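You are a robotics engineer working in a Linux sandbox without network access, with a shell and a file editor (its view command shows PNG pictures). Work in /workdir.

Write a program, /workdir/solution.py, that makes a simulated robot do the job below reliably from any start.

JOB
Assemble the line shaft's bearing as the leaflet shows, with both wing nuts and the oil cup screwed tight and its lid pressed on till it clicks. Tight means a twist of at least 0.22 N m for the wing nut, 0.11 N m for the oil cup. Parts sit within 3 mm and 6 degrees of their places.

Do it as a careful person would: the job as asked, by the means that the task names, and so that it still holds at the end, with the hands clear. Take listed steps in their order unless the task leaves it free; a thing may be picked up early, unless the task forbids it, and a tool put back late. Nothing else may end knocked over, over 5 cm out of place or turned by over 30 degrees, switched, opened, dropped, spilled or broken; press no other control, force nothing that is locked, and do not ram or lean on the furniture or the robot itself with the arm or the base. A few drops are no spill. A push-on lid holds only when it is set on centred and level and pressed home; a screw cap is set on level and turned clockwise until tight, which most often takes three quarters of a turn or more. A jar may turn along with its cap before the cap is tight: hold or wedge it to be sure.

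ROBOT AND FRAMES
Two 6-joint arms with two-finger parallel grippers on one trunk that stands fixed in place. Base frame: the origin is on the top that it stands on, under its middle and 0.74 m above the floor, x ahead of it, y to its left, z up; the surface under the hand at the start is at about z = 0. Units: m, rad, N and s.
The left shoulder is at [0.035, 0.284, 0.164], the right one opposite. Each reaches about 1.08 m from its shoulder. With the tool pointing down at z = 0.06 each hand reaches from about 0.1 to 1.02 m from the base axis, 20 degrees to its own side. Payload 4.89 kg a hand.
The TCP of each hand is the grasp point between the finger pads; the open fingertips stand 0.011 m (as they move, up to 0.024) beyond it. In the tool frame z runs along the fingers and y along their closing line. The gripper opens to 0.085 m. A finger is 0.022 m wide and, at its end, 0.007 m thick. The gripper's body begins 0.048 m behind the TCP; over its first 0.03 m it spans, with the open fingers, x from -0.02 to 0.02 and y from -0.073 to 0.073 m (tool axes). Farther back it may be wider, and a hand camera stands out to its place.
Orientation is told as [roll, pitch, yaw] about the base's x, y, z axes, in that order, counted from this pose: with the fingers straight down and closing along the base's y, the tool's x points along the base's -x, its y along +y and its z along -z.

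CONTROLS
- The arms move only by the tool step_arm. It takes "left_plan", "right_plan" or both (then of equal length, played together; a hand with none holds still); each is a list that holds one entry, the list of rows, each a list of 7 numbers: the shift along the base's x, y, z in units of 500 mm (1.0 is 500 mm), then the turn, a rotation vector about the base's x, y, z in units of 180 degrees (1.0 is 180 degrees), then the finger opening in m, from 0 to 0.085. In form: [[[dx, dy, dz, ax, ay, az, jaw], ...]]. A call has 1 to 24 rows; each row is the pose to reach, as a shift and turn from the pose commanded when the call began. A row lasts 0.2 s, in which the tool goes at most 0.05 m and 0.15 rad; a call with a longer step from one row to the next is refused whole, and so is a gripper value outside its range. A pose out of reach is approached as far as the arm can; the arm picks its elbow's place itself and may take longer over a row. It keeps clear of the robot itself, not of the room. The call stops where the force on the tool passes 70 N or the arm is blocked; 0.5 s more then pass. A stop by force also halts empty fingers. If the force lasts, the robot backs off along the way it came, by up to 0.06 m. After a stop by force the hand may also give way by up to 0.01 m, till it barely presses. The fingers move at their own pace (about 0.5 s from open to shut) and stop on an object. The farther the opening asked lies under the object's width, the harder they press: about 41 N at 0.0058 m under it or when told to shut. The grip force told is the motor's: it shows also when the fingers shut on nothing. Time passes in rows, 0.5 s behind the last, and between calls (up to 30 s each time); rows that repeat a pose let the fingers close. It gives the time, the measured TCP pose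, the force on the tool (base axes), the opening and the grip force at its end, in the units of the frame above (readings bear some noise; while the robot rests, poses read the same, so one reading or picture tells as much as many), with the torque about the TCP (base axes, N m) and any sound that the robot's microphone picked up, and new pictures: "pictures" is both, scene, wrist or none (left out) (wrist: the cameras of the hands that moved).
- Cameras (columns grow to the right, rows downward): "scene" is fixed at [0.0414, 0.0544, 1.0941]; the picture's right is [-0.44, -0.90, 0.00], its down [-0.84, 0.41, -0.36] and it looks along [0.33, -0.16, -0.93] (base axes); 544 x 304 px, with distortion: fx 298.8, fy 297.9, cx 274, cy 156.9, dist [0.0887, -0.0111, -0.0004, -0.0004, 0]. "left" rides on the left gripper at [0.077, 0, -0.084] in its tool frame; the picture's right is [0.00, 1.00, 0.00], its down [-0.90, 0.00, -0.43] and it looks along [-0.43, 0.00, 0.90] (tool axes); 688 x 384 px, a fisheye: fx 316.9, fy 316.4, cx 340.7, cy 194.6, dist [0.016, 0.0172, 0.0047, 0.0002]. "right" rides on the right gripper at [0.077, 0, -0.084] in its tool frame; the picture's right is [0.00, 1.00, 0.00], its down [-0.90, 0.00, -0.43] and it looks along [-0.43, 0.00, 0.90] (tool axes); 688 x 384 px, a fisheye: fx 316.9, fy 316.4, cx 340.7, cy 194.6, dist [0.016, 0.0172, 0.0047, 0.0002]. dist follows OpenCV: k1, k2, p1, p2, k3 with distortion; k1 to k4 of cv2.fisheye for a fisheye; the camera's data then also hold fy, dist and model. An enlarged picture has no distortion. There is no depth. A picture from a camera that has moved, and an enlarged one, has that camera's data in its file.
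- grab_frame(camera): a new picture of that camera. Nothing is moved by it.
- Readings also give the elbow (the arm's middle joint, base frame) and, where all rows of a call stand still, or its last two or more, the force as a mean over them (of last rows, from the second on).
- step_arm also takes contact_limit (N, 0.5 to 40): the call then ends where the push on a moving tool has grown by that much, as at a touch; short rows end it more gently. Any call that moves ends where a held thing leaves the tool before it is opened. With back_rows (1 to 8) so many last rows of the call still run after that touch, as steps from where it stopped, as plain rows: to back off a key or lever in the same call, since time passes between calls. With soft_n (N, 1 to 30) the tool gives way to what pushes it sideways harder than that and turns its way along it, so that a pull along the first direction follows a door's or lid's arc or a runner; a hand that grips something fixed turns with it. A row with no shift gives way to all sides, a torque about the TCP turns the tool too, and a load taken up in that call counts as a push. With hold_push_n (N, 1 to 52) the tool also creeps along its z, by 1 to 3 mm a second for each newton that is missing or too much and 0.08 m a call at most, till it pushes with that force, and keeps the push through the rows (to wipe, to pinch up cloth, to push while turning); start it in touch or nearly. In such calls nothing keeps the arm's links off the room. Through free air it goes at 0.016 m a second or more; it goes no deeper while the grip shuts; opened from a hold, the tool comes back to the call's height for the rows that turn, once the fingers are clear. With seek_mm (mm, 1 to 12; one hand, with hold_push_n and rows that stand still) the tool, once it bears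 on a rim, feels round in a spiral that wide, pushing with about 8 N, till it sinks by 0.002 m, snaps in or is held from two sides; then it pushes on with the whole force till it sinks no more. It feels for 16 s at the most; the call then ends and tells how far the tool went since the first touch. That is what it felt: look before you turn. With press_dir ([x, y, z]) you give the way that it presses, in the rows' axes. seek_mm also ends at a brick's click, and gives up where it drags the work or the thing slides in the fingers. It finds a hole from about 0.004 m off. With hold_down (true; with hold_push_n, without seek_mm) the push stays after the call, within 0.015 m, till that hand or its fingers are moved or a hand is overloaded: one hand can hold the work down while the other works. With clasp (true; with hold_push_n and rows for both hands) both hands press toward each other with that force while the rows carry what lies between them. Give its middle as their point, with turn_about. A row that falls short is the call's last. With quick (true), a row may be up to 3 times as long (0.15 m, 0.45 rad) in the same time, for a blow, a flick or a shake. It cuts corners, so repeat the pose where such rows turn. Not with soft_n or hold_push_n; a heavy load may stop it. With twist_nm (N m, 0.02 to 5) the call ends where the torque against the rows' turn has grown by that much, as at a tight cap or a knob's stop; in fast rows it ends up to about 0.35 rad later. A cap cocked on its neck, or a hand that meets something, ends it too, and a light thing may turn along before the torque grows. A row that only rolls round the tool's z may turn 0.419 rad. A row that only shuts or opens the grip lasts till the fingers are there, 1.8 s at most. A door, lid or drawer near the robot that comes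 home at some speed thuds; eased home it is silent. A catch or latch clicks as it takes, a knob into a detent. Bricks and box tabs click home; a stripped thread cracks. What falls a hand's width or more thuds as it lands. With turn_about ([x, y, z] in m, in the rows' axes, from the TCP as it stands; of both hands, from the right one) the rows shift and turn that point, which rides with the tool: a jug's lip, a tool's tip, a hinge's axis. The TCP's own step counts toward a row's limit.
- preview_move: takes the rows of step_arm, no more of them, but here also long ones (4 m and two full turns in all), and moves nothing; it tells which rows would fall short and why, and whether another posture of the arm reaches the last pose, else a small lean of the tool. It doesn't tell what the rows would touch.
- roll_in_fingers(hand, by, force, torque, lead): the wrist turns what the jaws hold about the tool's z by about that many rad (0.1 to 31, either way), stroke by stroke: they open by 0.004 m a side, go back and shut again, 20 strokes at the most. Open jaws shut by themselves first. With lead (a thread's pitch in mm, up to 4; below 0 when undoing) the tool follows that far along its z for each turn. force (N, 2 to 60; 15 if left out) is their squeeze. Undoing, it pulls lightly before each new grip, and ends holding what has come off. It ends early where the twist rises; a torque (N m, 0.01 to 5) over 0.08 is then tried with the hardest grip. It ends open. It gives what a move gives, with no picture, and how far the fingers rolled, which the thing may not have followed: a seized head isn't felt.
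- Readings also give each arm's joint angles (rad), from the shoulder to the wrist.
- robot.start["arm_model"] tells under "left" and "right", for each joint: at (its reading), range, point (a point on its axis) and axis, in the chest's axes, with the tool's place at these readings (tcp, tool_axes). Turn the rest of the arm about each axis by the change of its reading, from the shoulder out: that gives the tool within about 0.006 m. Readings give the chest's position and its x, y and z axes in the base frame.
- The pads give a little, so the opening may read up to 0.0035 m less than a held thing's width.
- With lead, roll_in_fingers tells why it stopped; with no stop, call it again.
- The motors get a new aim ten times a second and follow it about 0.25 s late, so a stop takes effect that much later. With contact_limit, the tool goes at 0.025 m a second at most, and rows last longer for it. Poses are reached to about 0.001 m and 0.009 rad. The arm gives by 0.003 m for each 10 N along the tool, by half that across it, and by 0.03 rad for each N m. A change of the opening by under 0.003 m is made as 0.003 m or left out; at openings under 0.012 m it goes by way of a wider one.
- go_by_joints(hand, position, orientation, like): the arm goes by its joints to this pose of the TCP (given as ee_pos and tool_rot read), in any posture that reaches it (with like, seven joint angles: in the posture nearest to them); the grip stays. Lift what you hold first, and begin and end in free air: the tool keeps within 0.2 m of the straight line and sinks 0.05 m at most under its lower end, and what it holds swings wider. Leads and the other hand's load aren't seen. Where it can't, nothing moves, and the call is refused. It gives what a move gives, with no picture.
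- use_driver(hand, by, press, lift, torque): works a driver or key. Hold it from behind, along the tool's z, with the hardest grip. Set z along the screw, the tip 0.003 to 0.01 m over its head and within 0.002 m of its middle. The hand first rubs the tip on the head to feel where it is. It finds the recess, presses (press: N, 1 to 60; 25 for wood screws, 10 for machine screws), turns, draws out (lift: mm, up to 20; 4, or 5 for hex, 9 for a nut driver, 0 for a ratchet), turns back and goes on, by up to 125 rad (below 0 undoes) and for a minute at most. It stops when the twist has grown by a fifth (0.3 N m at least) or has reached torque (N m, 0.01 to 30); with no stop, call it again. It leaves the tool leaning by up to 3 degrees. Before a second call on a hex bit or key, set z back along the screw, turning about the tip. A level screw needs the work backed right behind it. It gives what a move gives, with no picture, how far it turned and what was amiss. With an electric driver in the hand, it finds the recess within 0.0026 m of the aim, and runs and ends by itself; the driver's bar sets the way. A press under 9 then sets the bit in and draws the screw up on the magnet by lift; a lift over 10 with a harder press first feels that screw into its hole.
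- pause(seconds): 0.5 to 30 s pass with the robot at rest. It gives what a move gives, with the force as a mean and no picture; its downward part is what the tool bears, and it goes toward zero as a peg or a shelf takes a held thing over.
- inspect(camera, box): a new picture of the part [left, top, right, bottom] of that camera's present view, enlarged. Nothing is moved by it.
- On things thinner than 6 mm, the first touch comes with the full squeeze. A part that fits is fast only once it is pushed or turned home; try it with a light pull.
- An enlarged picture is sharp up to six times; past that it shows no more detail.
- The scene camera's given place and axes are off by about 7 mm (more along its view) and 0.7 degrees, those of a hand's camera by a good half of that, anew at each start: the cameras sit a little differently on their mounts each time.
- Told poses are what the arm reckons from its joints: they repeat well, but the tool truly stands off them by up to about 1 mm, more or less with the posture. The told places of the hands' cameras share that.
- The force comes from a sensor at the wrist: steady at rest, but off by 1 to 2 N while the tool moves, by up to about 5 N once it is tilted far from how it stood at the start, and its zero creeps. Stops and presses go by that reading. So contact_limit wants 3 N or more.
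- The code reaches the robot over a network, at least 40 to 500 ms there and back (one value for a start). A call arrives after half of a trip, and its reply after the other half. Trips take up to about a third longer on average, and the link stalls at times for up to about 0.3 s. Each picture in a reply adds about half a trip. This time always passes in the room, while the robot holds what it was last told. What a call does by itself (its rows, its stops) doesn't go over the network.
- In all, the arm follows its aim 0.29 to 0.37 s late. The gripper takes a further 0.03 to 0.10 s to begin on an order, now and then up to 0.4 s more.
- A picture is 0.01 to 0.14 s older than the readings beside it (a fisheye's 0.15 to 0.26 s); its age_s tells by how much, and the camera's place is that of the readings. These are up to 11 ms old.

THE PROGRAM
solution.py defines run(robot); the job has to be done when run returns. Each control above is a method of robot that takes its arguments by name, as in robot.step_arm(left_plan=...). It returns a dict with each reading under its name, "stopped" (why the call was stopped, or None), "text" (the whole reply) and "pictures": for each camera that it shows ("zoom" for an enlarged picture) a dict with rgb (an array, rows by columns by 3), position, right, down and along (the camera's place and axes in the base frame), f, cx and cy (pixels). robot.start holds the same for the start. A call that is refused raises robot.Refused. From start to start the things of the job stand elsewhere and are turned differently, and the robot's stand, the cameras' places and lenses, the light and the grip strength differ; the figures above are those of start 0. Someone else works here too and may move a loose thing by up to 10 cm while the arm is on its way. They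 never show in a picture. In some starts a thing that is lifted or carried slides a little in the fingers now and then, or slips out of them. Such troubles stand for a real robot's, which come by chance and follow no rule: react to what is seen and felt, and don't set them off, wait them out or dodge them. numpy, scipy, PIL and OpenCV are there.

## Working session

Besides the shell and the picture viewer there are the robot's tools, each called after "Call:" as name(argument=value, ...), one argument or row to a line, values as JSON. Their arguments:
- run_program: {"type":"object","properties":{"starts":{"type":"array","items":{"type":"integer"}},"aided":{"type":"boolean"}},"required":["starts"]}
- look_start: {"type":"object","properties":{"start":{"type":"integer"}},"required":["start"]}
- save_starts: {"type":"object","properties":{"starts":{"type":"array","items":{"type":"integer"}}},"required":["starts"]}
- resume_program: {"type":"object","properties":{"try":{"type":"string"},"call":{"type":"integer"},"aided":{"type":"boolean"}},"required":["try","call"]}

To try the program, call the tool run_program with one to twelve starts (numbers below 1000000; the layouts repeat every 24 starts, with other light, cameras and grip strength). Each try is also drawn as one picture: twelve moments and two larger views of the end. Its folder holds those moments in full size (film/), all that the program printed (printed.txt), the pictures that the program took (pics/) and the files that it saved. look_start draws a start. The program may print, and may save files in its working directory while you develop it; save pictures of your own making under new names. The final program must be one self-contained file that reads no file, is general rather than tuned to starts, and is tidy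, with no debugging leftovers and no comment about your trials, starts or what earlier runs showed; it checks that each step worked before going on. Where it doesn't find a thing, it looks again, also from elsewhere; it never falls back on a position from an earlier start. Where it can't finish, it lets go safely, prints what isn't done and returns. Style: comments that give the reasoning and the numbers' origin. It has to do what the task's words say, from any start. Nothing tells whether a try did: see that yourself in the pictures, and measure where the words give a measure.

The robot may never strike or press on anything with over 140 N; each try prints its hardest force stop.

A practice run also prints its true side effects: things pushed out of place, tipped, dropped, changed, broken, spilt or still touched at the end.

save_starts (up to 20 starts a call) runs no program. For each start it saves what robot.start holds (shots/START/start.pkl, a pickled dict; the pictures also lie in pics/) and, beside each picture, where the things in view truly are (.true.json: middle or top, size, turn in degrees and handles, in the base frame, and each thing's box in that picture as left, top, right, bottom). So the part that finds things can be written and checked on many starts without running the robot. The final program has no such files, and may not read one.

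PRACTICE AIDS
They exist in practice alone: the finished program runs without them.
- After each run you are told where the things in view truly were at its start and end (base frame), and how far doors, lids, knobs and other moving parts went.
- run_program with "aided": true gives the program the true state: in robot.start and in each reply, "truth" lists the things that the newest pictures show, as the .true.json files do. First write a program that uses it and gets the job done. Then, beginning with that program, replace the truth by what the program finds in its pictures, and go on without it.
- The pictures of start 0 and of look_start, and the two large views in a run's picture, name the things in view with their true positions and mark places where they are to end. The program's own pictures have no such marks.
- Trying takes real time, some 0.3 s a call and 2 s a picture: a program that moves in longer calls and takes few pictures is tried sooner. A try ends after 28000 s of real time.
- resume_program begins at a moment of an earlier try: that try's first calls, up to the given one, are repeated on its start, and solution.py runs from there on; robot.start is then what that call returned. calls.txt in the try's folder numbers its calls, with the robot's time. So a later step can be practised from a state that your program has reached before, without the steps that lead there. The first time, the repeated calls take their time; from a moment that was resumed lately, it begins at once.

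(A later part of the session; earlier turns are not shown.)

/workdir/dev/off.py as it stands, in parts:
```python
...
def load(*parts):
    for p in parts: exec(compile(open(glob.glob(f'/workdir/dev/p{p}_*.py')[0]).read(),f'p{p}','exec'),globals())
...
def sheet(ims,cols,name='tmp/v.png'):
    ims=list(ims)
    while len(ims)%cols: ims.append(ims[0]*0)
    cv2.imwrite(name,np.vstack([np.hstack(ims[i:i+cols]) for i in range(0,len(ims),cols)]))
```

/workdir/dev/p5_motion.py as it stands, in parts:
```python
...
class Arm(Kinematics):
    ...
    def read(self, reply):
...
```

```bash
cd /workdir && cat dev/p5_motion.py dev/collect.py dev/off.py dev/dims.py
```

```text
# ----------------------------------------------------------- room and motion

class Trouble(Exception):
    """A step did not work; the caller may look again and try anew."""


class Thing:
    """Something on the table, with its shape and pose."""

    def __init__(self, kind, T, leeway=(0.5, 0.5, 0.5, 0.02, 0.02, 0.02)):
        self.kind, self.shape, self.T, self.leeway = kind, shapes()[kind], T, leeway
        self.match = self.shown = 0.0

    @property
    def middle(self):
        return apply(self.T, self.shape.middle)

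    def distance(self, points):
        return self.shape.distance(apply(inv(self.T), points))


FAR = 0.06  # distances from things are only worked out up to this


def distance_from(things, points, far=FAR):
    """Distance of points from the table top and the things on it."""
    nearest = np.minimum(points[..., 2], far)
    for thing in things:
        local = apply(inv(thing.T), points)
        close = ((local > thing.shape.low - far) & (local < thing.shape.high + far)).all(-1)
        if close.any():
            nearest[close] = np.minimum(nearest[close], thing.shape.distance(local[close]))
    return nearest


# The scene camera's pole, as spheres: its foot at the origin, then leaning back.
POLE = np.array([(0, 0, 0.03, 0.05), (0.015, 0, 0.075, 0.045)]
                + [(-0.22 * h, 0, 0.1 + h, 0.028) for h in np.arange(0, 0.7, 0.04)])


class Arm(Kinematics):
    """Moves one arm and keeps its readings."""

    def __init__(self, robot, name, things):
        super().__init__(robot.start, name)
        self.robot, self.name, self.things = robot, name, things
        self.other = None
        self.lens = robot.start['pictures'][name]
        self.mount = np.eye(4)  # where the camera truly sits, from where it is told to be
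        self.held = self.grip = None  # the part in the hand, and its pose in the tool frame
        self.jaw = WIDE
        self.read(robot.start)
        self.aim = self.tool  # the pose last commanded; rows count from it

    def read(self, reply):
        def value(key):
            return np.array(reply[f'{self.name}_{key}'])
        self.tool = pose(Rotation.from_euler('xyz', value('tool_rot')).as_matrix() @ DOWN,
                         value('ee_pos'))
        self.q = np.delete(value('joint angles'), 2)
        self.width = float(value('gripper_width'))
        self.force, self.torque = value('contact_force'), value('torque')
        if self.held:
            self.held.T = self.tool @ self.grip

    def call(self, control, **arguments):
        reply = getattr(self.robot, control)(**arguments)
        self.read(reply)
        self.other.read(reply)
        return reply

    def pause(self, seconds):
        return self.call('pause', seconds=seconds)

    def rows(self, poses):
        poses = np.array(poses)
        turns = rotvec(poses[:, :3, :3] @ self.aim[:3, :3].T) / np.pi
        shifts = (poses[:, :3, 3] - self.aim[:3, 3]) / 0.5
        rows = np.hstack([shifts, turns, np.full((len(poses), 1), self.jaw)])
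        return {self.name + '_plan': [rows.tolist()]}

    def follow(self, poses, **options):
        """Play the poses as rows. Gives the last reply."""
        for k in range(0, len(poses), 21):  # 21 rows turn by less than half a turn
            reply = self.call('step_arm', **self.rows(poses[k:k + 21]), **options)
            self.aim = poses[k:k + 21][-1]
            if reply['stopped'] or 'out of reach' in reply['text']:
                self.aim = self.tool
                reply['stopped'] = reply['stopped'] or 'out of reach'
                break
        return reply

    def line(self, T, step=ROW_SHIFT, **options):
        """Go straight to a pose, in rows of the given length."""
        distance, turned = gap(self.aim, T)
        count = int(max(1, np.ceil(distance / step), np.ceil(turned / ROW_TURN)))
        return self.follow(between(self.aim, T, count), **options)

    def set_jaw(self, jaw):
        self.jaw = float(np.clip(jaw, 0, WIDE))
        return self.follow([self.aim] * 2)

    def clearances(self, q, things=None, grip=None):
        """For postures: the gap to the robot itself, of the links to the room, and of the
        hand and its load to the room."""
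        things = [t for t in (self.things if things is None else things) if t is not self.held]
        T, spheres = self.spheres(q)
        radii = self.RADII
        if self.held:
            middle = apply(self.grip if grip is None else grip, self.held.shape.middle)
            spheres = np.concatenate([spheres, apply(T, middle)[..., None, :]], -2)
            radii = np.append(radii, self.held.shape.radius)
        fixed = np.vstack([POLE, np.c_[self.other.spheres(self.other.q)[1], self.RADII]])
        apart = np.linalg.norm(spheres[..., 3:, None, :] - fixed[:, :3], axis=-1)
        body = np.minimum((apart - radii[3:, None] - fixed[:, 3]).min((-1, -2)) - 0.025,
                          self.self_clearance(spheres[..., :len(self.RADII), :]))
        room = distance_from(things, spheres[..., 8:41, :], 0.1) - radii[8:41]
        points = gripper_points(self.jaw)[::6]
        if self.held:
            points = np.vstack([points, apply(self.grip if grip is None else grip, self.held.shape.skin[::4])])
        return body, room.min(-1), distance_from(things, apply(T, points)).min(-1)

    def route(self, goal):
        """Postures from here to the goal's, by the shortest way that keeps its distance.

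        The ends may lie close to things; away from them the wanted gap grows to 35 mm, which
        leaves room for a thing that has been moved."""
        ends = np.array([self.q, goal])
        tools = self.joints(ends)[0]
        at_ends = np.array(self.clearances(ends))
        random = np.random.default_rng(0)
        raised = [shift([0, 0, h]) @ tools for h in (0.04, 0.09, 0.16, 0.25)]
        mixed = ends[0] + random.random((40, 1)) * (ends[1] - ends[0])
        upright = np.array([0, -0.15, 1.65, 1.5, np.pi / 2, 0])
        mixed[:, 1:5] += random.random((40, 1)) * (upright - mixed)[:, 1:5]
        mixed += random.normal(0, 0.12, mixed.shape)
        nodes = np.vstack([ends, self.solve(np.concatenate(raised)), mixed])
        nodes = np.vstack([ends, nodes[2:][self.allowed(nodes[2:])]])

        def leg(a, b):
            return np.linspace(a, b, int(np.abs((b - a) * JOINT_COST).max() / 0.015) + 2)

        def free(q):
            away = np.linalg.norm(self.joints(q)[0][:, None, :3, 3] - tools[:, :3, 3], axis=-1)
            wanted = (at_ends[:, None] - 0.003 + 0.2 * away).min(-1)
            wanted = np.minimum(wanted, [[BODY_GAP], [0.035], [0.035]])
            near_end = np.abs(q[:, None] - ends).max(-1).min(-1) < 0.15
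            return (np.array(self.clearances(q)) >= wanted).all(0) & (self.allowed(q) | near_end)

        nodes = np.vstack([ends, nodes[2:][free(nodes[2:])]])
        cost = np.linalg.norm((nodes[:, None] - nodes) * JOINT_COST, axis=-1) + 0.02
        checked = set()
        for _ in range(150):
            before = csgraph.dijkstra(cost, indices=1, return_predecessors=True)[1]
            if before[0] < 0:
                break
            way = [0]
            while way[-1] != 1:
                way.append(before[way[-1]])
            for a, b in zip(way, way[1:]):
                if (a, b) not in checked and not free(leg(nodes[a], nodes[b])).all():
                    cost[a, b] = cost[b, a] = np.inf
                    break
                checked.add((a, b))
            else:
                return np.vstack([leg(nodes[a], nodes[b]) for a, b in zip(way, way[1:])])
        raise Trouble(f'no free way for the {self.name} arm')

    def travel(self, T):
        """Go to a pose through free air."""
        for _ in range(2):
            goal = self.solve(T)
            if np.isnan(goal).any():
                raise Trouble(f'a pose is out of reach of the {self.name} arm')
            poses = self.joints(self.route(goal))[0]
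            poses[0], poses[-1] = self.aim, T
            rows = [self.aim]
            for here, ahead in zip(poses, [*poses[1:], None]):
                if ahead is None or np.max(np.divide(gap(rows[-1], ahead), (ROW_SHIFT, ROW_TURN))) > 1:
                    count = np.max(np.divide(gap(rows[-1], here), (ROW_SHIFT, ROW_TURN)))
                    rows += list(between(rows[-1], here, int(count) + 1))
            reply = self.follow(rows[1:])
            if reply['stopped']:
                raise Trouble(f'the {self.name} arm was stopped: {reply["stopped"]}')
            if gap(self.tool, T)[0] < 0.006 and gap(self.tool, T)[1] < 0.04:
                return
            self.pause(1.0)
            self.aim = self.tool
        raise Trouble(f'the {self.name} arm did not arrive')

    def picture(self, point, half):
        """An enlarged picture of so much room to each side of a point."""
        local = apply(inv(self.tool @ LENS @ self.mount), point)
        lens, off_axis = self.lens, angle(local, Z)
        radius = off_axis * np.polyval([*lens['dist'][::-1], 1], off_axis ** 2) * lens['f']
        centre = radius * unit(local[:2]) + (lens['cx'], lens['cy'])
        size = np.array(lens['rgb'].shape[1::-1])
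        # Past six times an enlargement shows no more.
        reach = np.clip(np.arctan2(half, np.linalg.norm(local)) * lens['f'], size[0] / 12, size[1] / 2)
        centre = np.clip(centre, reach, size - reach)
        corners = np.rint(np.r_[centre - reach, centre + reach]).astype(int).tolist()
        return View(self.robot.inspect(camera=self.name, box=corners)['pictures']['zoom'], self)

    def viewpoints(self, point, distance, slants, rolls=12):
        """Tool poses whose camera looks at the point from these slants off the vertical, with
        the point well clear of the fingers; and their postures."""
        sights = np.array([np.sin(s) * heading(a) - np.cos(s) * Z for s in slants
                           for a in circle(12 if s else 1)])
        cameras = frame(heading(circle(rolls))[:, None], sights, point - distance * sights)
        tools = (cameras @ spin(-0.2 * X) @ inv(LENS)).reshape(-1, 4, 4)
        q = self.solve(tools)
        valid = ~np.isnan(q).any(1)
        return tools[valid], q[valid]

    def look(self, point, half, distance=0.22, slants=(0, 0.3, 0.55), cost=None):
        """Move the camera to a handy place and take an enlarged picture of a point.
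        'cost' rates tool poses beside the length of the way to them."""
        tools, q = self.viewpoints(point, distance, slants)
        rating = np.linalg.norm((q - self.q) * JOINT_COST, axis=1) + (cost(tools) if cost else 0)
        order = np.argsort(rating)
        for batch in np.array_split(order, len(order) // 20 + 1):
            body, links, hand = self.clearances(q[batch])
            for k in batch[(body > BODY_GAP + 0.005) & (links > 0.035) & (hand > 0.03)]:
                if self.in_sight(q[k], point):
                    self.travel(tools[k])
                    self.pause(SETTLE)
                    return self.picture(point, half)
        raise Trouble(f'the {self.name} camera finds no place to look from')

    def in_sight(self, q, point):
        """Whether no arm and no tall thing stands between the camera and the point."""
        T, spheres = self.spheres(q)
        sight = np.linspace(apply(T, LENS[:3, 3]), point, 14)[2:-2]
        links = np.vstack([spheres[:32], self.other.spheres(self.other.q)[1]])
        radii = np.r_[self.RADII[:32], self.RADII]
        tall = [t for t in self.things if t.shape.radius > 0.1 and t.distance(np.array([point])) > 0.01]
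        return ((np.linalg.norm(sight[:, None] - links, axis=-1) - radii).min() > 0.015
                and distance_from(tall, sight).min() > 0.006)


JOINT_COST = np.array([0.5, 0.5, 0.4, 0.25, 0.25, 0.12])  # about metres of travel per radian
BODY_GAP = 0.015
SETTLE = 1.0  # the arm creeps on for about a second after a move, and pictures lag


import pickle, time
class Spy:
    def __init__(s,r): s.r=r; s.start=r.start; s.Refused=r.Refused; s.shots=[]; s.tag=None; s.arms=None; s.truth={}
    def __getattr__(s,n): return getattr(s.r,n)
    def inspect(s,camera,box):
        o=s.r.inspect(camera=camera,box=box); a=s.arms[camera]
        z=dict(o['pictures']['zoom']); z.update(hand=camera,tool=a.tool,width=a.width,otool=a.other.tool,owidth=a.other.width,tag=s.tag,truth=o.get('truth'),q=a.q)
        s.shots.append(z); return o
def run(robot):
    robot=Spy(robot); things=[]; t0=time.time()
    L,R=Arm(robot,'left',things),Arm(robot,'right',things); L.other,R.other=R,L; robot.arms={'left':L,'right':R}
    things+= [Thing('leaflet',shift([0.53,y,0])) for y in(-0.15,0.15)]
    ped=[t for t in robot.start['truth'] if t['name']=='bearing pedestal']
    try:
        for A in (L,R): A.line(pose(DOWN,[min(0.45,A.tool[0,3]),A.tool[1,3],max(A.tool[2,3],0.34)]))
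        R.travel(pose(DOWN,[0.35,-0.55,0.35]))
        for A in (L,R):
            s=-A.side; robot.tag='wide'
            for eye,at,yaw in (([0.28,0.40,0.42],[0.30,0.38,0],0),([0.40,0.30,0.42],[0.33,0.31,0],-1.57),([0.34,0.04,0.42],[0.31,0.06,0],-2.4),([0.22,0.12,0.40],[0.36,0.12,0],0.3)):
                eye=np.array(eye)*(1,s,1); at=np.array(at)*(1,s,1)
                A.travel(frame(heading(np.array(s*yaw)),at-eye,eye)@inv(LENS)); A.pause(SETTLE); A.picture(at,1.0)
            seen={}
            for z in robot.shots:
                for t in z['truth'] or []: seen[t['name'],tuple(t['centre'])]=t
            ped=[t for t in seen.values() if t['name']=='bearing pedestal'][-1]; P=np.array(ped['centre'])
            if A is L: things.append(Thing('pedestal',pose(turn(np.radians(ped['yaw'])*Z),P*(1,1,0))))
            robot.tag='ped'
            for sight,yaw in (([0.5,0,-1],0),([0,0,-1],1.4),([0,-0.8,-1],-1.57)):
                sight=unit(sight)*(1,s,1); eye=P-0.28*sight
                try: A.travel(frame(heading(np.array(s*yaw)),sight,eye)@spin(-0.1*X)@inv(LENS)); A.pause(SETTLE); A.picture(P,0.135)
                except Trouble as e: print('ped',e)
            parts=[t for t in seen.values() if t['name'] in (('half brass','collared shaft','boxwood spacer') if A is L else ('iron yoke','wing nut','oil cup','oil cup lid')) and t['tilt']<179]
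            parts.sort(key=lambda t:abs(t['centre'][1]))
            for t in parts:
                robot.tag=(t['name'],t['centre']); P=np.array(t['centre']); half=max(t['size'])/2+0.025
                try:
                    v=A.look(P,half,slants=(0,0.3,0.55))
                    A.look(P,half,slants=(0,0.3,0.55),cost=lambda T:10.0*(angle(apply(T,LENS[:3,3])-P,v.eye-P)<0.5))
                except Trouble as e: print(t['name'],e)
            if A is L: L.travel(pose(DOWN,[0.35,0.55,0.35]))
    finally:
        pickle.dump(robot.shots,open('shots.pkl','wb')); print('real',time.time()-t0,len(robot.shots))
# offline helpers: load the program's parts and recorded pictures
import pickle, glob, time, sys, os, json
from types import SimpleNamespace as NS
def load(*parts):
    for p in parts: exec(compile(open(glob.glob(f'/workdir/dev/p{p}_*.py')[0]).read(),f'p{p}','exec'),globals())
def mkviews(S):
    arms={h:NS(name=h,mount=np.eye(4),tool=shift([0,0,5.]),width=0.085) for h in('left','right')}
    far=NS(tool=shift([0,0,5.]),width=0.085); V=[]
    for z in S:
        a=arms[z['hand']]; a.tool=z['tool']; a.width=z.get('width',0.085); a.other=NS(tool=z.get('otool',far.tool),width=z.get('owidth',0.085))
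        v=View(z,a); v.tag=z.get('tag'); V.append(v)
    return V,arms
def overlay(v,things,size=None,crop=True,off=None,gamma=0.7,others=()):
    im=np.uint8(255*(v.rgb[:,:,::-1]/255.)**gamma).copy(); allp=[]
    for t in things:
        e=Edges(v,t.shape,t.T,others,most=1500); 
        if len(e.points): allp.append(v.project(apply(t.T,e.points)+(0 if off is None else off)))
    P=np.concatenate(allp) if allp else np.array([[0,0],[687,687.]])
    c=(P.min(0)+P.max(0))/2; h=(P.max(0)-P.min(0)).max()*0.6+5
    if not crop: c=np.array([344,344.]); h=344
    size=size or 688; k=size/2/h
    im=cv2.warpAffine(im,np.array([[k,0,size/2-k*c[0]],[0,k,size/2-k*c[1]]]),(size,size),flags=cv2.INTER_LINEAR)
    for p in (P-c)*k+size/2: cv2.circle(im,(int(p[0]*16),int(p[1]*16)),10,(255,255,0),-1,cv2.LINE_AA,4)
    return im
def sheet(ims,cols,name='tmp/v.png'):
    ims=list(ims)
    while len(ims)%cols: ims.append(ims[0]*0)
    cv2.imwrite(name,np.vstack([np.hstack(ims[i:i+cols]) for i in range(0,len(ims),cols)]))
exec(open('dev/off.py').read()); load(1,2,3,4)
def all_edges(b,p):
    so,ho=b(NS(**p)); return np.concatenate([s.edges() for s in list(so)+list(ho)])[:,:2]
def dimfit(b,p,free,groups,reaches,calibrate=False,prior=1.5,**kw):
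    """groups: list of (thing, views)"""
    p=dict(p); p0=dict(p)
    for reach in reaches:
        so,ho=b(NS(**p)); sh=Shape(so,ho,**kw); E=all_edges(b,p)
        a=E[:,0]; e=E[:,1]-a; K=np.zeros(len(sh.points),int); S=np.zeros(len(K))
        for c in range(0,len(K),500):
            d=sh.points[c:c+500,None]-a; s=np.clip((d*e).sum(-1)/((e*e).sum(-1)+1e-15),0,1); k=np.linalg.norm(d-s[...,None]*e,axis=-1).argmin(1); K[c:c+500]=k; S[c:c+500]=s[np.arange(len(k)),k]
        D=[]
        for n in free:
            q=dict(p); q[n]+=0.01; dE=(all_edges(b,q)-E)/0.01/MM; D.append(dE[K,0]*(1-S[:,None])+dE[K,1]*S[:,None])
        D=np.stack(D,-1); nf=len(free); nv=sum(len(v) for _,v in groups)
        N=nf+6*len(groups)+3*nv+12; rows=[];rs=[];ws=[]; j=0; lee=[prior*MM]*nf
        for t,_ in groups: lee+=list(t.leeway)
        lee+=[0.4*MM]*3*nv+([0.01]*3+[0.005]*3 if calibrate else [1e-7]*6)*2; lee=np.array(lee)
        for g,(t,views) in enumerate(groups):
            t.shape=sh; off=fit([t],views,[reach]*3,calibrate=calibrate); t.off=off
            for v,o in zip(views,off):
                ed=Edges(v,sh,t.T,most=1200)
                if len(ed.points)<12: j+=1; continue
                P,m,r,c=ed.search(shift(o)@t.T,reach); r=r+m@o; row=np.zeros((len(P),N)); l=m@t.T[:3,:3]
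                row[:,:nf]=np.einsum('ki,kij->kj',l,D[ed.index]); row[:,nf+6*g:nf+6*g+6]=np.hstack([np.cross(ed.points-sh.middle,l),l])
                k=nf+6*len(groups)+3*j; row[:,k:k+3]=m; j+=1
                k=N-12+6*(v.arm.name=='right'); l=m@v.T[:3,:3]; row[:,k:k+6]=-np.hstack([np.cross(apply(inv(v.T),P),l),l])
                rows.append(row); rs.append(r); ws.append(300*ed.weight*c/(0.3*reach)**2)
        J,r,w=map(np.concatenate,(rows,rs,ws)); x=np.zeros(N); st=np.zeros(N); st[:nf]=[(p[n]-p0[n])*MM for n in free]
        for sc in (2,1,0.5,0.3,0.3):
            tr=w/(1+((r-J@x)/(sc*reach))**2); H=J.T@(J*tr[:,None])+np.diag(lee**-2.); x=np.linalg.solve(H,J.T@(tr*r)-st/lee**2)
        for n,d in zip(free,x): p[n]+=d/MM
    sd=np.sqrt(np.diag(np.linalg.inv(H)))/MM
    print(' '.join(f'{n}={p[n]:.2f}'+('?' if s>0.15 else '') for n,s in zip(free,sd)),'| match',[round(t.match,2) for t,_ in groups])
    return p
def ped(p):
    stud=[(0,60),(p.sr,60),(p.sr,p.sz),(p.st,100),(0,100)]
    block=mirrored([(p.ox,p.oz),(p.o2x,p.o2z),(p.o3x,p.bz),(p.bx,p.bz),(p.bx,30)])
    return [box(240,130,(0,p.wz)),box(2*p.px,2*p.py,(p.wz,p.pz)),Solid(block,-p.by,p.by,'y')]+[Solid(stud,at=(x,0,0)) for x in(-p.sx,p.sx)]+[Solid(hexagon(p.hr),31,p.hz,at=(x,0,0)) for x in(-p.hx,p.hx)],[]
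```

```bash
cd /workdir && cat dev/ba.py && python -c "
import pickle,numpy as np
S=pickle.load(open('runs/007_start8/shots.pkl','rb'))
print(len(S)); 
for i,z in enumerate(S): print(i,z['hand'],z['tag'],np.round(z['position'],3),round(z['f']))
print(S[0].keys())
print(pickle.load(open('tmp/cal2.pkl','rb')))
S=pickle.load(open('runs/010_start97/shots.pkl','rb'))
for t in S[0]['truth']: print(t)
"
```

```text
import sys; sys.path.insert(0,'dev')
from x0 import *
from scipy.optimize import least_squares
def camT(z): return pose(np.stack([z['right'],z['down'],z['along']],1),z['position'])
def calib(S,verbose=True):
    sift=cv2.SIFT_create(contrastThreshold=0.008); F=[]
    for z in S:
        g=cv2.cvtColor(z['rgb'],cv2.COLOR_RGB2GRAY); g=np.uint8(255*(g/255.)**0.6)
        k,d=sift.detectAndCompute(cv2.GaussianBlur(g,(0,0),0.8),None)
        F.append((np.array([[(p.pt[0]-0.25-z['cx'])/z['f'],(p.pt[1]-0.25-z['cy'])/z['f'],1] for p in k]),d))
    pairs=[]
    def err(D,i,j,a,b):
        A=camT(S[i])@D; B=camT(S[j])@D
        ra=unit(a@A[:3,:3].T); rb=unit(b@B[:3,:3].T); n=unit(np.cross(ra,rb)); t=B[:3,3]-A[:3,3]
        s=np.sum(np.cross(t,rb)*n,1)/np.linalg.norm(np.cross(ra,rb),axis=1)
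        return n@t, A[:3,3]+s[:,None]*ra
    for i in range(len(S)):
        for j in range(i):
            if np.linalg.norm(S[i]['position']-S[j]['position'])<0.04: continue
            m=[x for x,y in cv2.BFMatcher().knnMatch(F[i][1],F[j][1],k=2) if x.distance<0.75*y.distance]
            if len(m)<8: continue
            a=F[i][0][[x.queryIdx for x in m]]; b=F[j][0][[x.trainIdx for x in m]]
            e,P=err(np.eye(4),i,j,a,b); ok=(abs(e)<0.012)&(abs(P[:,2])<0.04)
            if ok.sum()>=6: pairs.append((i,j,a[ok],b[ok]))
    def f(x):
        D=pose(turn(x[:3]),x[3:6]); return np.concatenate([err(D,*p)[0] for p in pairs])*1000
    x=np.zeros(6)
    for sc in (2,0.5,0.2): x=least_squares(f,x,loss='cauchy',f_scale=sc,x_scale=[.01]*3+[.003]*3).x
    r=f(x); D=pose(turn(x[:3]),x[3:6])
    P=np.concatenate([err(D,*p)[1] for p in pairs])[abs(r)<0.3]
    if verbose:
        print(len(pairs),len(r),'deg',np.round(np.degrees(x[:3]),3),'mm',np.round(x[3:]*1000,2),'med',np.median(abs(r)))
        h,e=np.histogram(P[:,2]*1000,np.arange(-4,30,0.5)); print([(float(a),int(b)) for a,b in zip(e,h) if b>len(P)/100])
    return D
if __name__=='__main__':
    S=pickle.load(open(sys.argv[1]+'/shots.pkl','rb')); out={}
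    for h in ('left','right'):
        s=[z for z in S if z['hand']==h]
        print(np.round(inv(s[0]['tool'])@camT(s[0]),4))
        calib([z for z in s if z['tag']=='ped'])
        out[h]=calib([z for z in s if z['tag'] in('ped','lboard','rboard','yoke','shaft')])
    pickle.dump(out,open('tmp/cal.pkl','wb'))
72
0 left ped [ 0.257 -0.081  0.331] 639
1 left ped [ 0.258 -0.08   0.331] 638
2 left ped [ 0.26  -0.014  0.323] 637
3 left ped [ 0.262 -0.078  0.33 ] 638
4 left ped [0.259 0.128 0.236] 638
5 left ped [0.335 0.181 0.114] 637
6 left ped [ 0.14  -0.082  0.304] 639
7 left ped [ 0.258 -0.084  0.331] 640
8 left ped [ 0.261 -0.086  0.331] 639
9 left brass [0.395 0.349 0.239] 1756
10 left brass [0.249 0.35  0.18 ] 1758
11 left brass [0.321 0.403 0.217] 1774
12 left brass [0.398 0.402 0.232] 1758
13 left brass [0.395 0.349 0.239] 1774
14 left brass [0.363 0.222 0.194] 1756
15 left brass2 [0.361 0.237 0.243] 1758
16 left brass2 [0.215 0.237 0.186] 1758
17 left brass2 [0.284 0.361 0.186] 1758
18 left brass2 [0.364 0.33  0.223] 1758
19 left brass2 [0.361 0.236 0.244] 1758
20 left brass2 [0.329 0.109 0.2  ] 1760
21 left spacer [0.3   0.125 0.237] 2145
22 left spacer [0.154 0.126 0.179] 2121
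23 left spacer [0.222 0.25  0.178] 2118
24 left spacer [0.303 0.22  0.215] 2124
25 left spacer [0.3   0.125 0.237] 2124
26 left spacer [ 0.268 -0.002  0.194] 2124
27 left shaft [0.225 0.11  0.244] 1008
28 left shaft [0.078 0.11  0.186] 1014
29 left shaft [0.146 0.235 0.186] 1008
30 left shaft [0.228 0.204 0.223] 1008
31 left shaft [0.224 0.11  0.244] 1010
32 left shaft [ 0.191 -0.017  0.2  ] 1014
33 left lboard [0.325 0.234 0.31 ] 697
34 left lboard [0.201 0.235 0.281] 697
35 left lboard [0.273 0.089 0.267] 700
36 right ped [ 0.257 -0.081  0.331] 638
37 right ped [ 0.258 -0.084  0.331] 638
38 right ped [ 0.261 -0.148  0.322] 636
39 right ped [ 0.263 -0.083  0.331] 636
40 right ped [ 0.258 -0.083  0.33 ] 637
41 right ped [ 0.141 -0.081  0.304] 639
42 right ped [ 0.258 -0.078  0.331] 639
43 right ped [0.26  0.04  0.304] 639
44 right ped [0.331 0.164 0.167] 638
45 right yoke [ 0.283 -0.3    0.271] 894
46 right yoke [ 0.152 -0.3    0.224] 868
47 right yoke [ 0.248 -0.398  0.248] 891
48 right yoke [ 0.282 -0.302  0.271] 890
49 right yoke [ 0.226 -0.15   0.208] 890
50 right yoke [ 0.37  -0.185  0.222] 885
51 right nut [ 0.351 -0.271  0.257] 2309
52 right nut [ 0.192 -0.271  0.194] 2316
53 right nut [ 0.318 -0.366  0.234] 2309
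54 right nut [ 0.352 -0.271  0.258] 2309
55 right nut [ 0.295 -0.119  0.194] 2309
56 right nut [ 0.439 -0.154  0.21 ] 2312
57 right cup [ 0.414 -0.411  0.266] 2309
58 right cup [ 0.255 -0.412  0.202] 2333
59 right cup [ 0.38  -0.507  0.242] 2309
60 right cup [ 0.415 -0.411  0.265] 2309
61 right cup [ 0.358 -0.26   0.203] 2312
62 right cup [ 0.501 -0.295  0.218] 2305
63 right lid [ 0.22  -0.296  0.256] 2309
64 right lid [ 0.221 -0.294  0.255] 2312
65 right lid [ 0.223 -0.299  0.256] 2309
66 right lid [ 0.22  -0.296  0.256] 2316
67 right lid [ 0.164 -0.145  0.192] 2309
68 right lid [ 0.308 -0.18   0.208] 2312
69 right rboard [ 0.331 -0.31   0.31 ] 693
70 right rboard [ 0.207 -0.31   0.282] 696
71 right rboard [ 0.279 -0.165  0.267] 695
dict_keys(['position', 'right', 'down', 'along', 'f', 'cx', 'cy', 'age_s', 'rgb', 'tool', 'hand', 'tag', 'keys', 'q'])
{'left': array([[ 0.99998622,  0.00284932,  0.00440908, -0.00272672],
       [-0.0028776 ,  0.99997525,  0.00642085,  0.00373379],
       [-0.00439067, -0.00643345,  0.99996967, -0.00126901],
       [ 0.        ,  0.        ,  0.        ,  1.        ]]), 'right': array([[ 9.99974809e-01,  1.47355356e-03, -6.94331222e-03,
        -1.70554967e-03],
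       [-1.46153209e-03,  9.99997425e-01,  1.73612943e-03,
         1.33544311e-03],
       [ 6.94585262e-03, -1.72593783e-03,  9.99974388e-01,
        -7.16360982e-04],
       [ 0.00000000e+00,  0.00000000e+00,  0.00000000e+00,
         1.00000000e+00]])}
{'name': 'bearing pedestal', 'centre': [0.226, 0.044, 0.05], 'size': [0.24, 0.13, 0.1], 'yaw': -128.0, 'tilt': 0, 'foot_top_z': [0.0, 0.1]}
{'name': 'half brass', 'centre': [0.235, 0.232, 0.018], 'size': [0.05, 0.052, 0.025], 'yaw': -74.0, 'tilt': 12, 'foot_top_z': [0.0, 0.036]}
{'name': 'half brass', 'centre': [0.365, 0.337, 0.023], 'size': [0.05, 0.052, 0.025], 'yaw': 90.0, 'tilt': 180, 'foot_top_z': [0.01, 0.035]}
{'name': 'collared shaft', 'centre': [0.37, 0.273, 0.029], 'size': [0.036, 0.11, 0.036], 'yaw': -90.0, 'tilt': 3, 'foot_top_z': [0.011, 0.048]}
{'name': 'boxwood spacer', 'centre': [0.316, 0.218, 0.012], 'size': [0.024, 0.024, 0.012], 'yaw': -20.0, 'tilt': 37, 'foot_top_z': [-0.002, 0.027]}
{'name': 'boxwood spacer', 'centre': [0.259, 0.345, 0.016], 'size': [0.024, 0.024, 0.012], 'yaw': -56.0, 'tilt': 0, 'foot_top_z': [0.01, 0.022]}
{'name': 'iron yoke', 'centre': [0.267, -0.221, 0.03], 'size': [0.15, 0.04, 0.039], 'yaw': 51.0, 'tilt': 0, 'foot_top_z': [0.01, 0.049]}
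{'name': 'wing nut', 'centre': [0.389, -0.091, 0.009], 'size': [0.044, 0.018, 0.025], 'yaw': 13.0, 'tilt': 94, 'foot_top_z': [-0.007, 0.025]}
{'name': 'wing nut', 'centre': [0.403, -0.338, 0.007], 'size': [0.044, 0.018, 0.025], 'yaw': -180.0, 'tilt': 112, 'foot_top_z': [-0.006, 0.02]}
{'name': 'oil cup', 'centre': [0.503, -0.299, 0.015], 'size': [0.03, 0.03, 0.038], 'yaw': -48.0, 'tilt': 90, 'foot_top_z': [-0.003, 0.032]}
{'name': 'oil cup lid', 'centre': [0.323, -0.336, 0.015], 'size': [0.032, 0.032, 0.023], 'yaw': -74.0, 'tilt': 46, 'foot_top_z': [-0.006, 0.037]}
{'name': 'new carrot seed tin', 'centre': [0.42, -0.68, 0.141], 'size': [0.046, 0.044, 0.041], 'yaw': -74.0, 'tilt': 0, 'foot_top_z': [0.12, 0.161]}
{'name': 'stone dish', 'centre': [0.23, -0.7, 0.146], 'size': [0.11, 0.105, 0.051], 'yaw': -14.0, 'tilt': 0, 'foot_top_z': [0.12, 0.171]}
{'name': 'left bearing board', 'centre': [0.33, 0.335, 0.015], 'size': [0.22, 0.2, 0.029], 'yaw': -90.0, 'tilt': 0, 'foot_top_z': [0.0, 0.029]}
{'name': 'cabbage seed drawer', 'centre': [0.372, -0.735, -0.037], 'handles': [[0.491, -0.735, -0.044]], 'moves': 'slides', 'axis': [1.0, 0.0, 0.0], 'now': 0.0, 'shut_open': [0.0, 0.195]}
{'name': 'bearing leaflet', 'centre': [0.583, 0.117, 0.133], 'size': [0.42, 0.193, 0.265], 'yaw': -92.0, 'tilt': 0, 'foot_top_z': [0.0, 0.265]}
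```

```bash
cd /workdir && cat > tmp/a.py <<'E'
exec(open('dev/off.py').read()); load(1,2,3,4)
S=pickle.load(open('runs/007_start8/shots.pkl','rb'))
def g(i): 
    im=np.uint8(255*(S[i]['rgb'][:,:,::-1]/255.)**0.65); return cv2.resize(im,(400,400),interpolation=cv2.INTER_AREA)
sheet([g(i) for i in (9,10,11,14,15,16,17,20,21,22,27,28,29,32,33,34)],4,'tmp/v.png')
sheet([g(i) for i in (45,46,49,50,51,52,55,56,57,58,61,62,63,67,69,71)],4,'tmp/w.png')
E
python tmp/a.py
```

```text
(no output)
```

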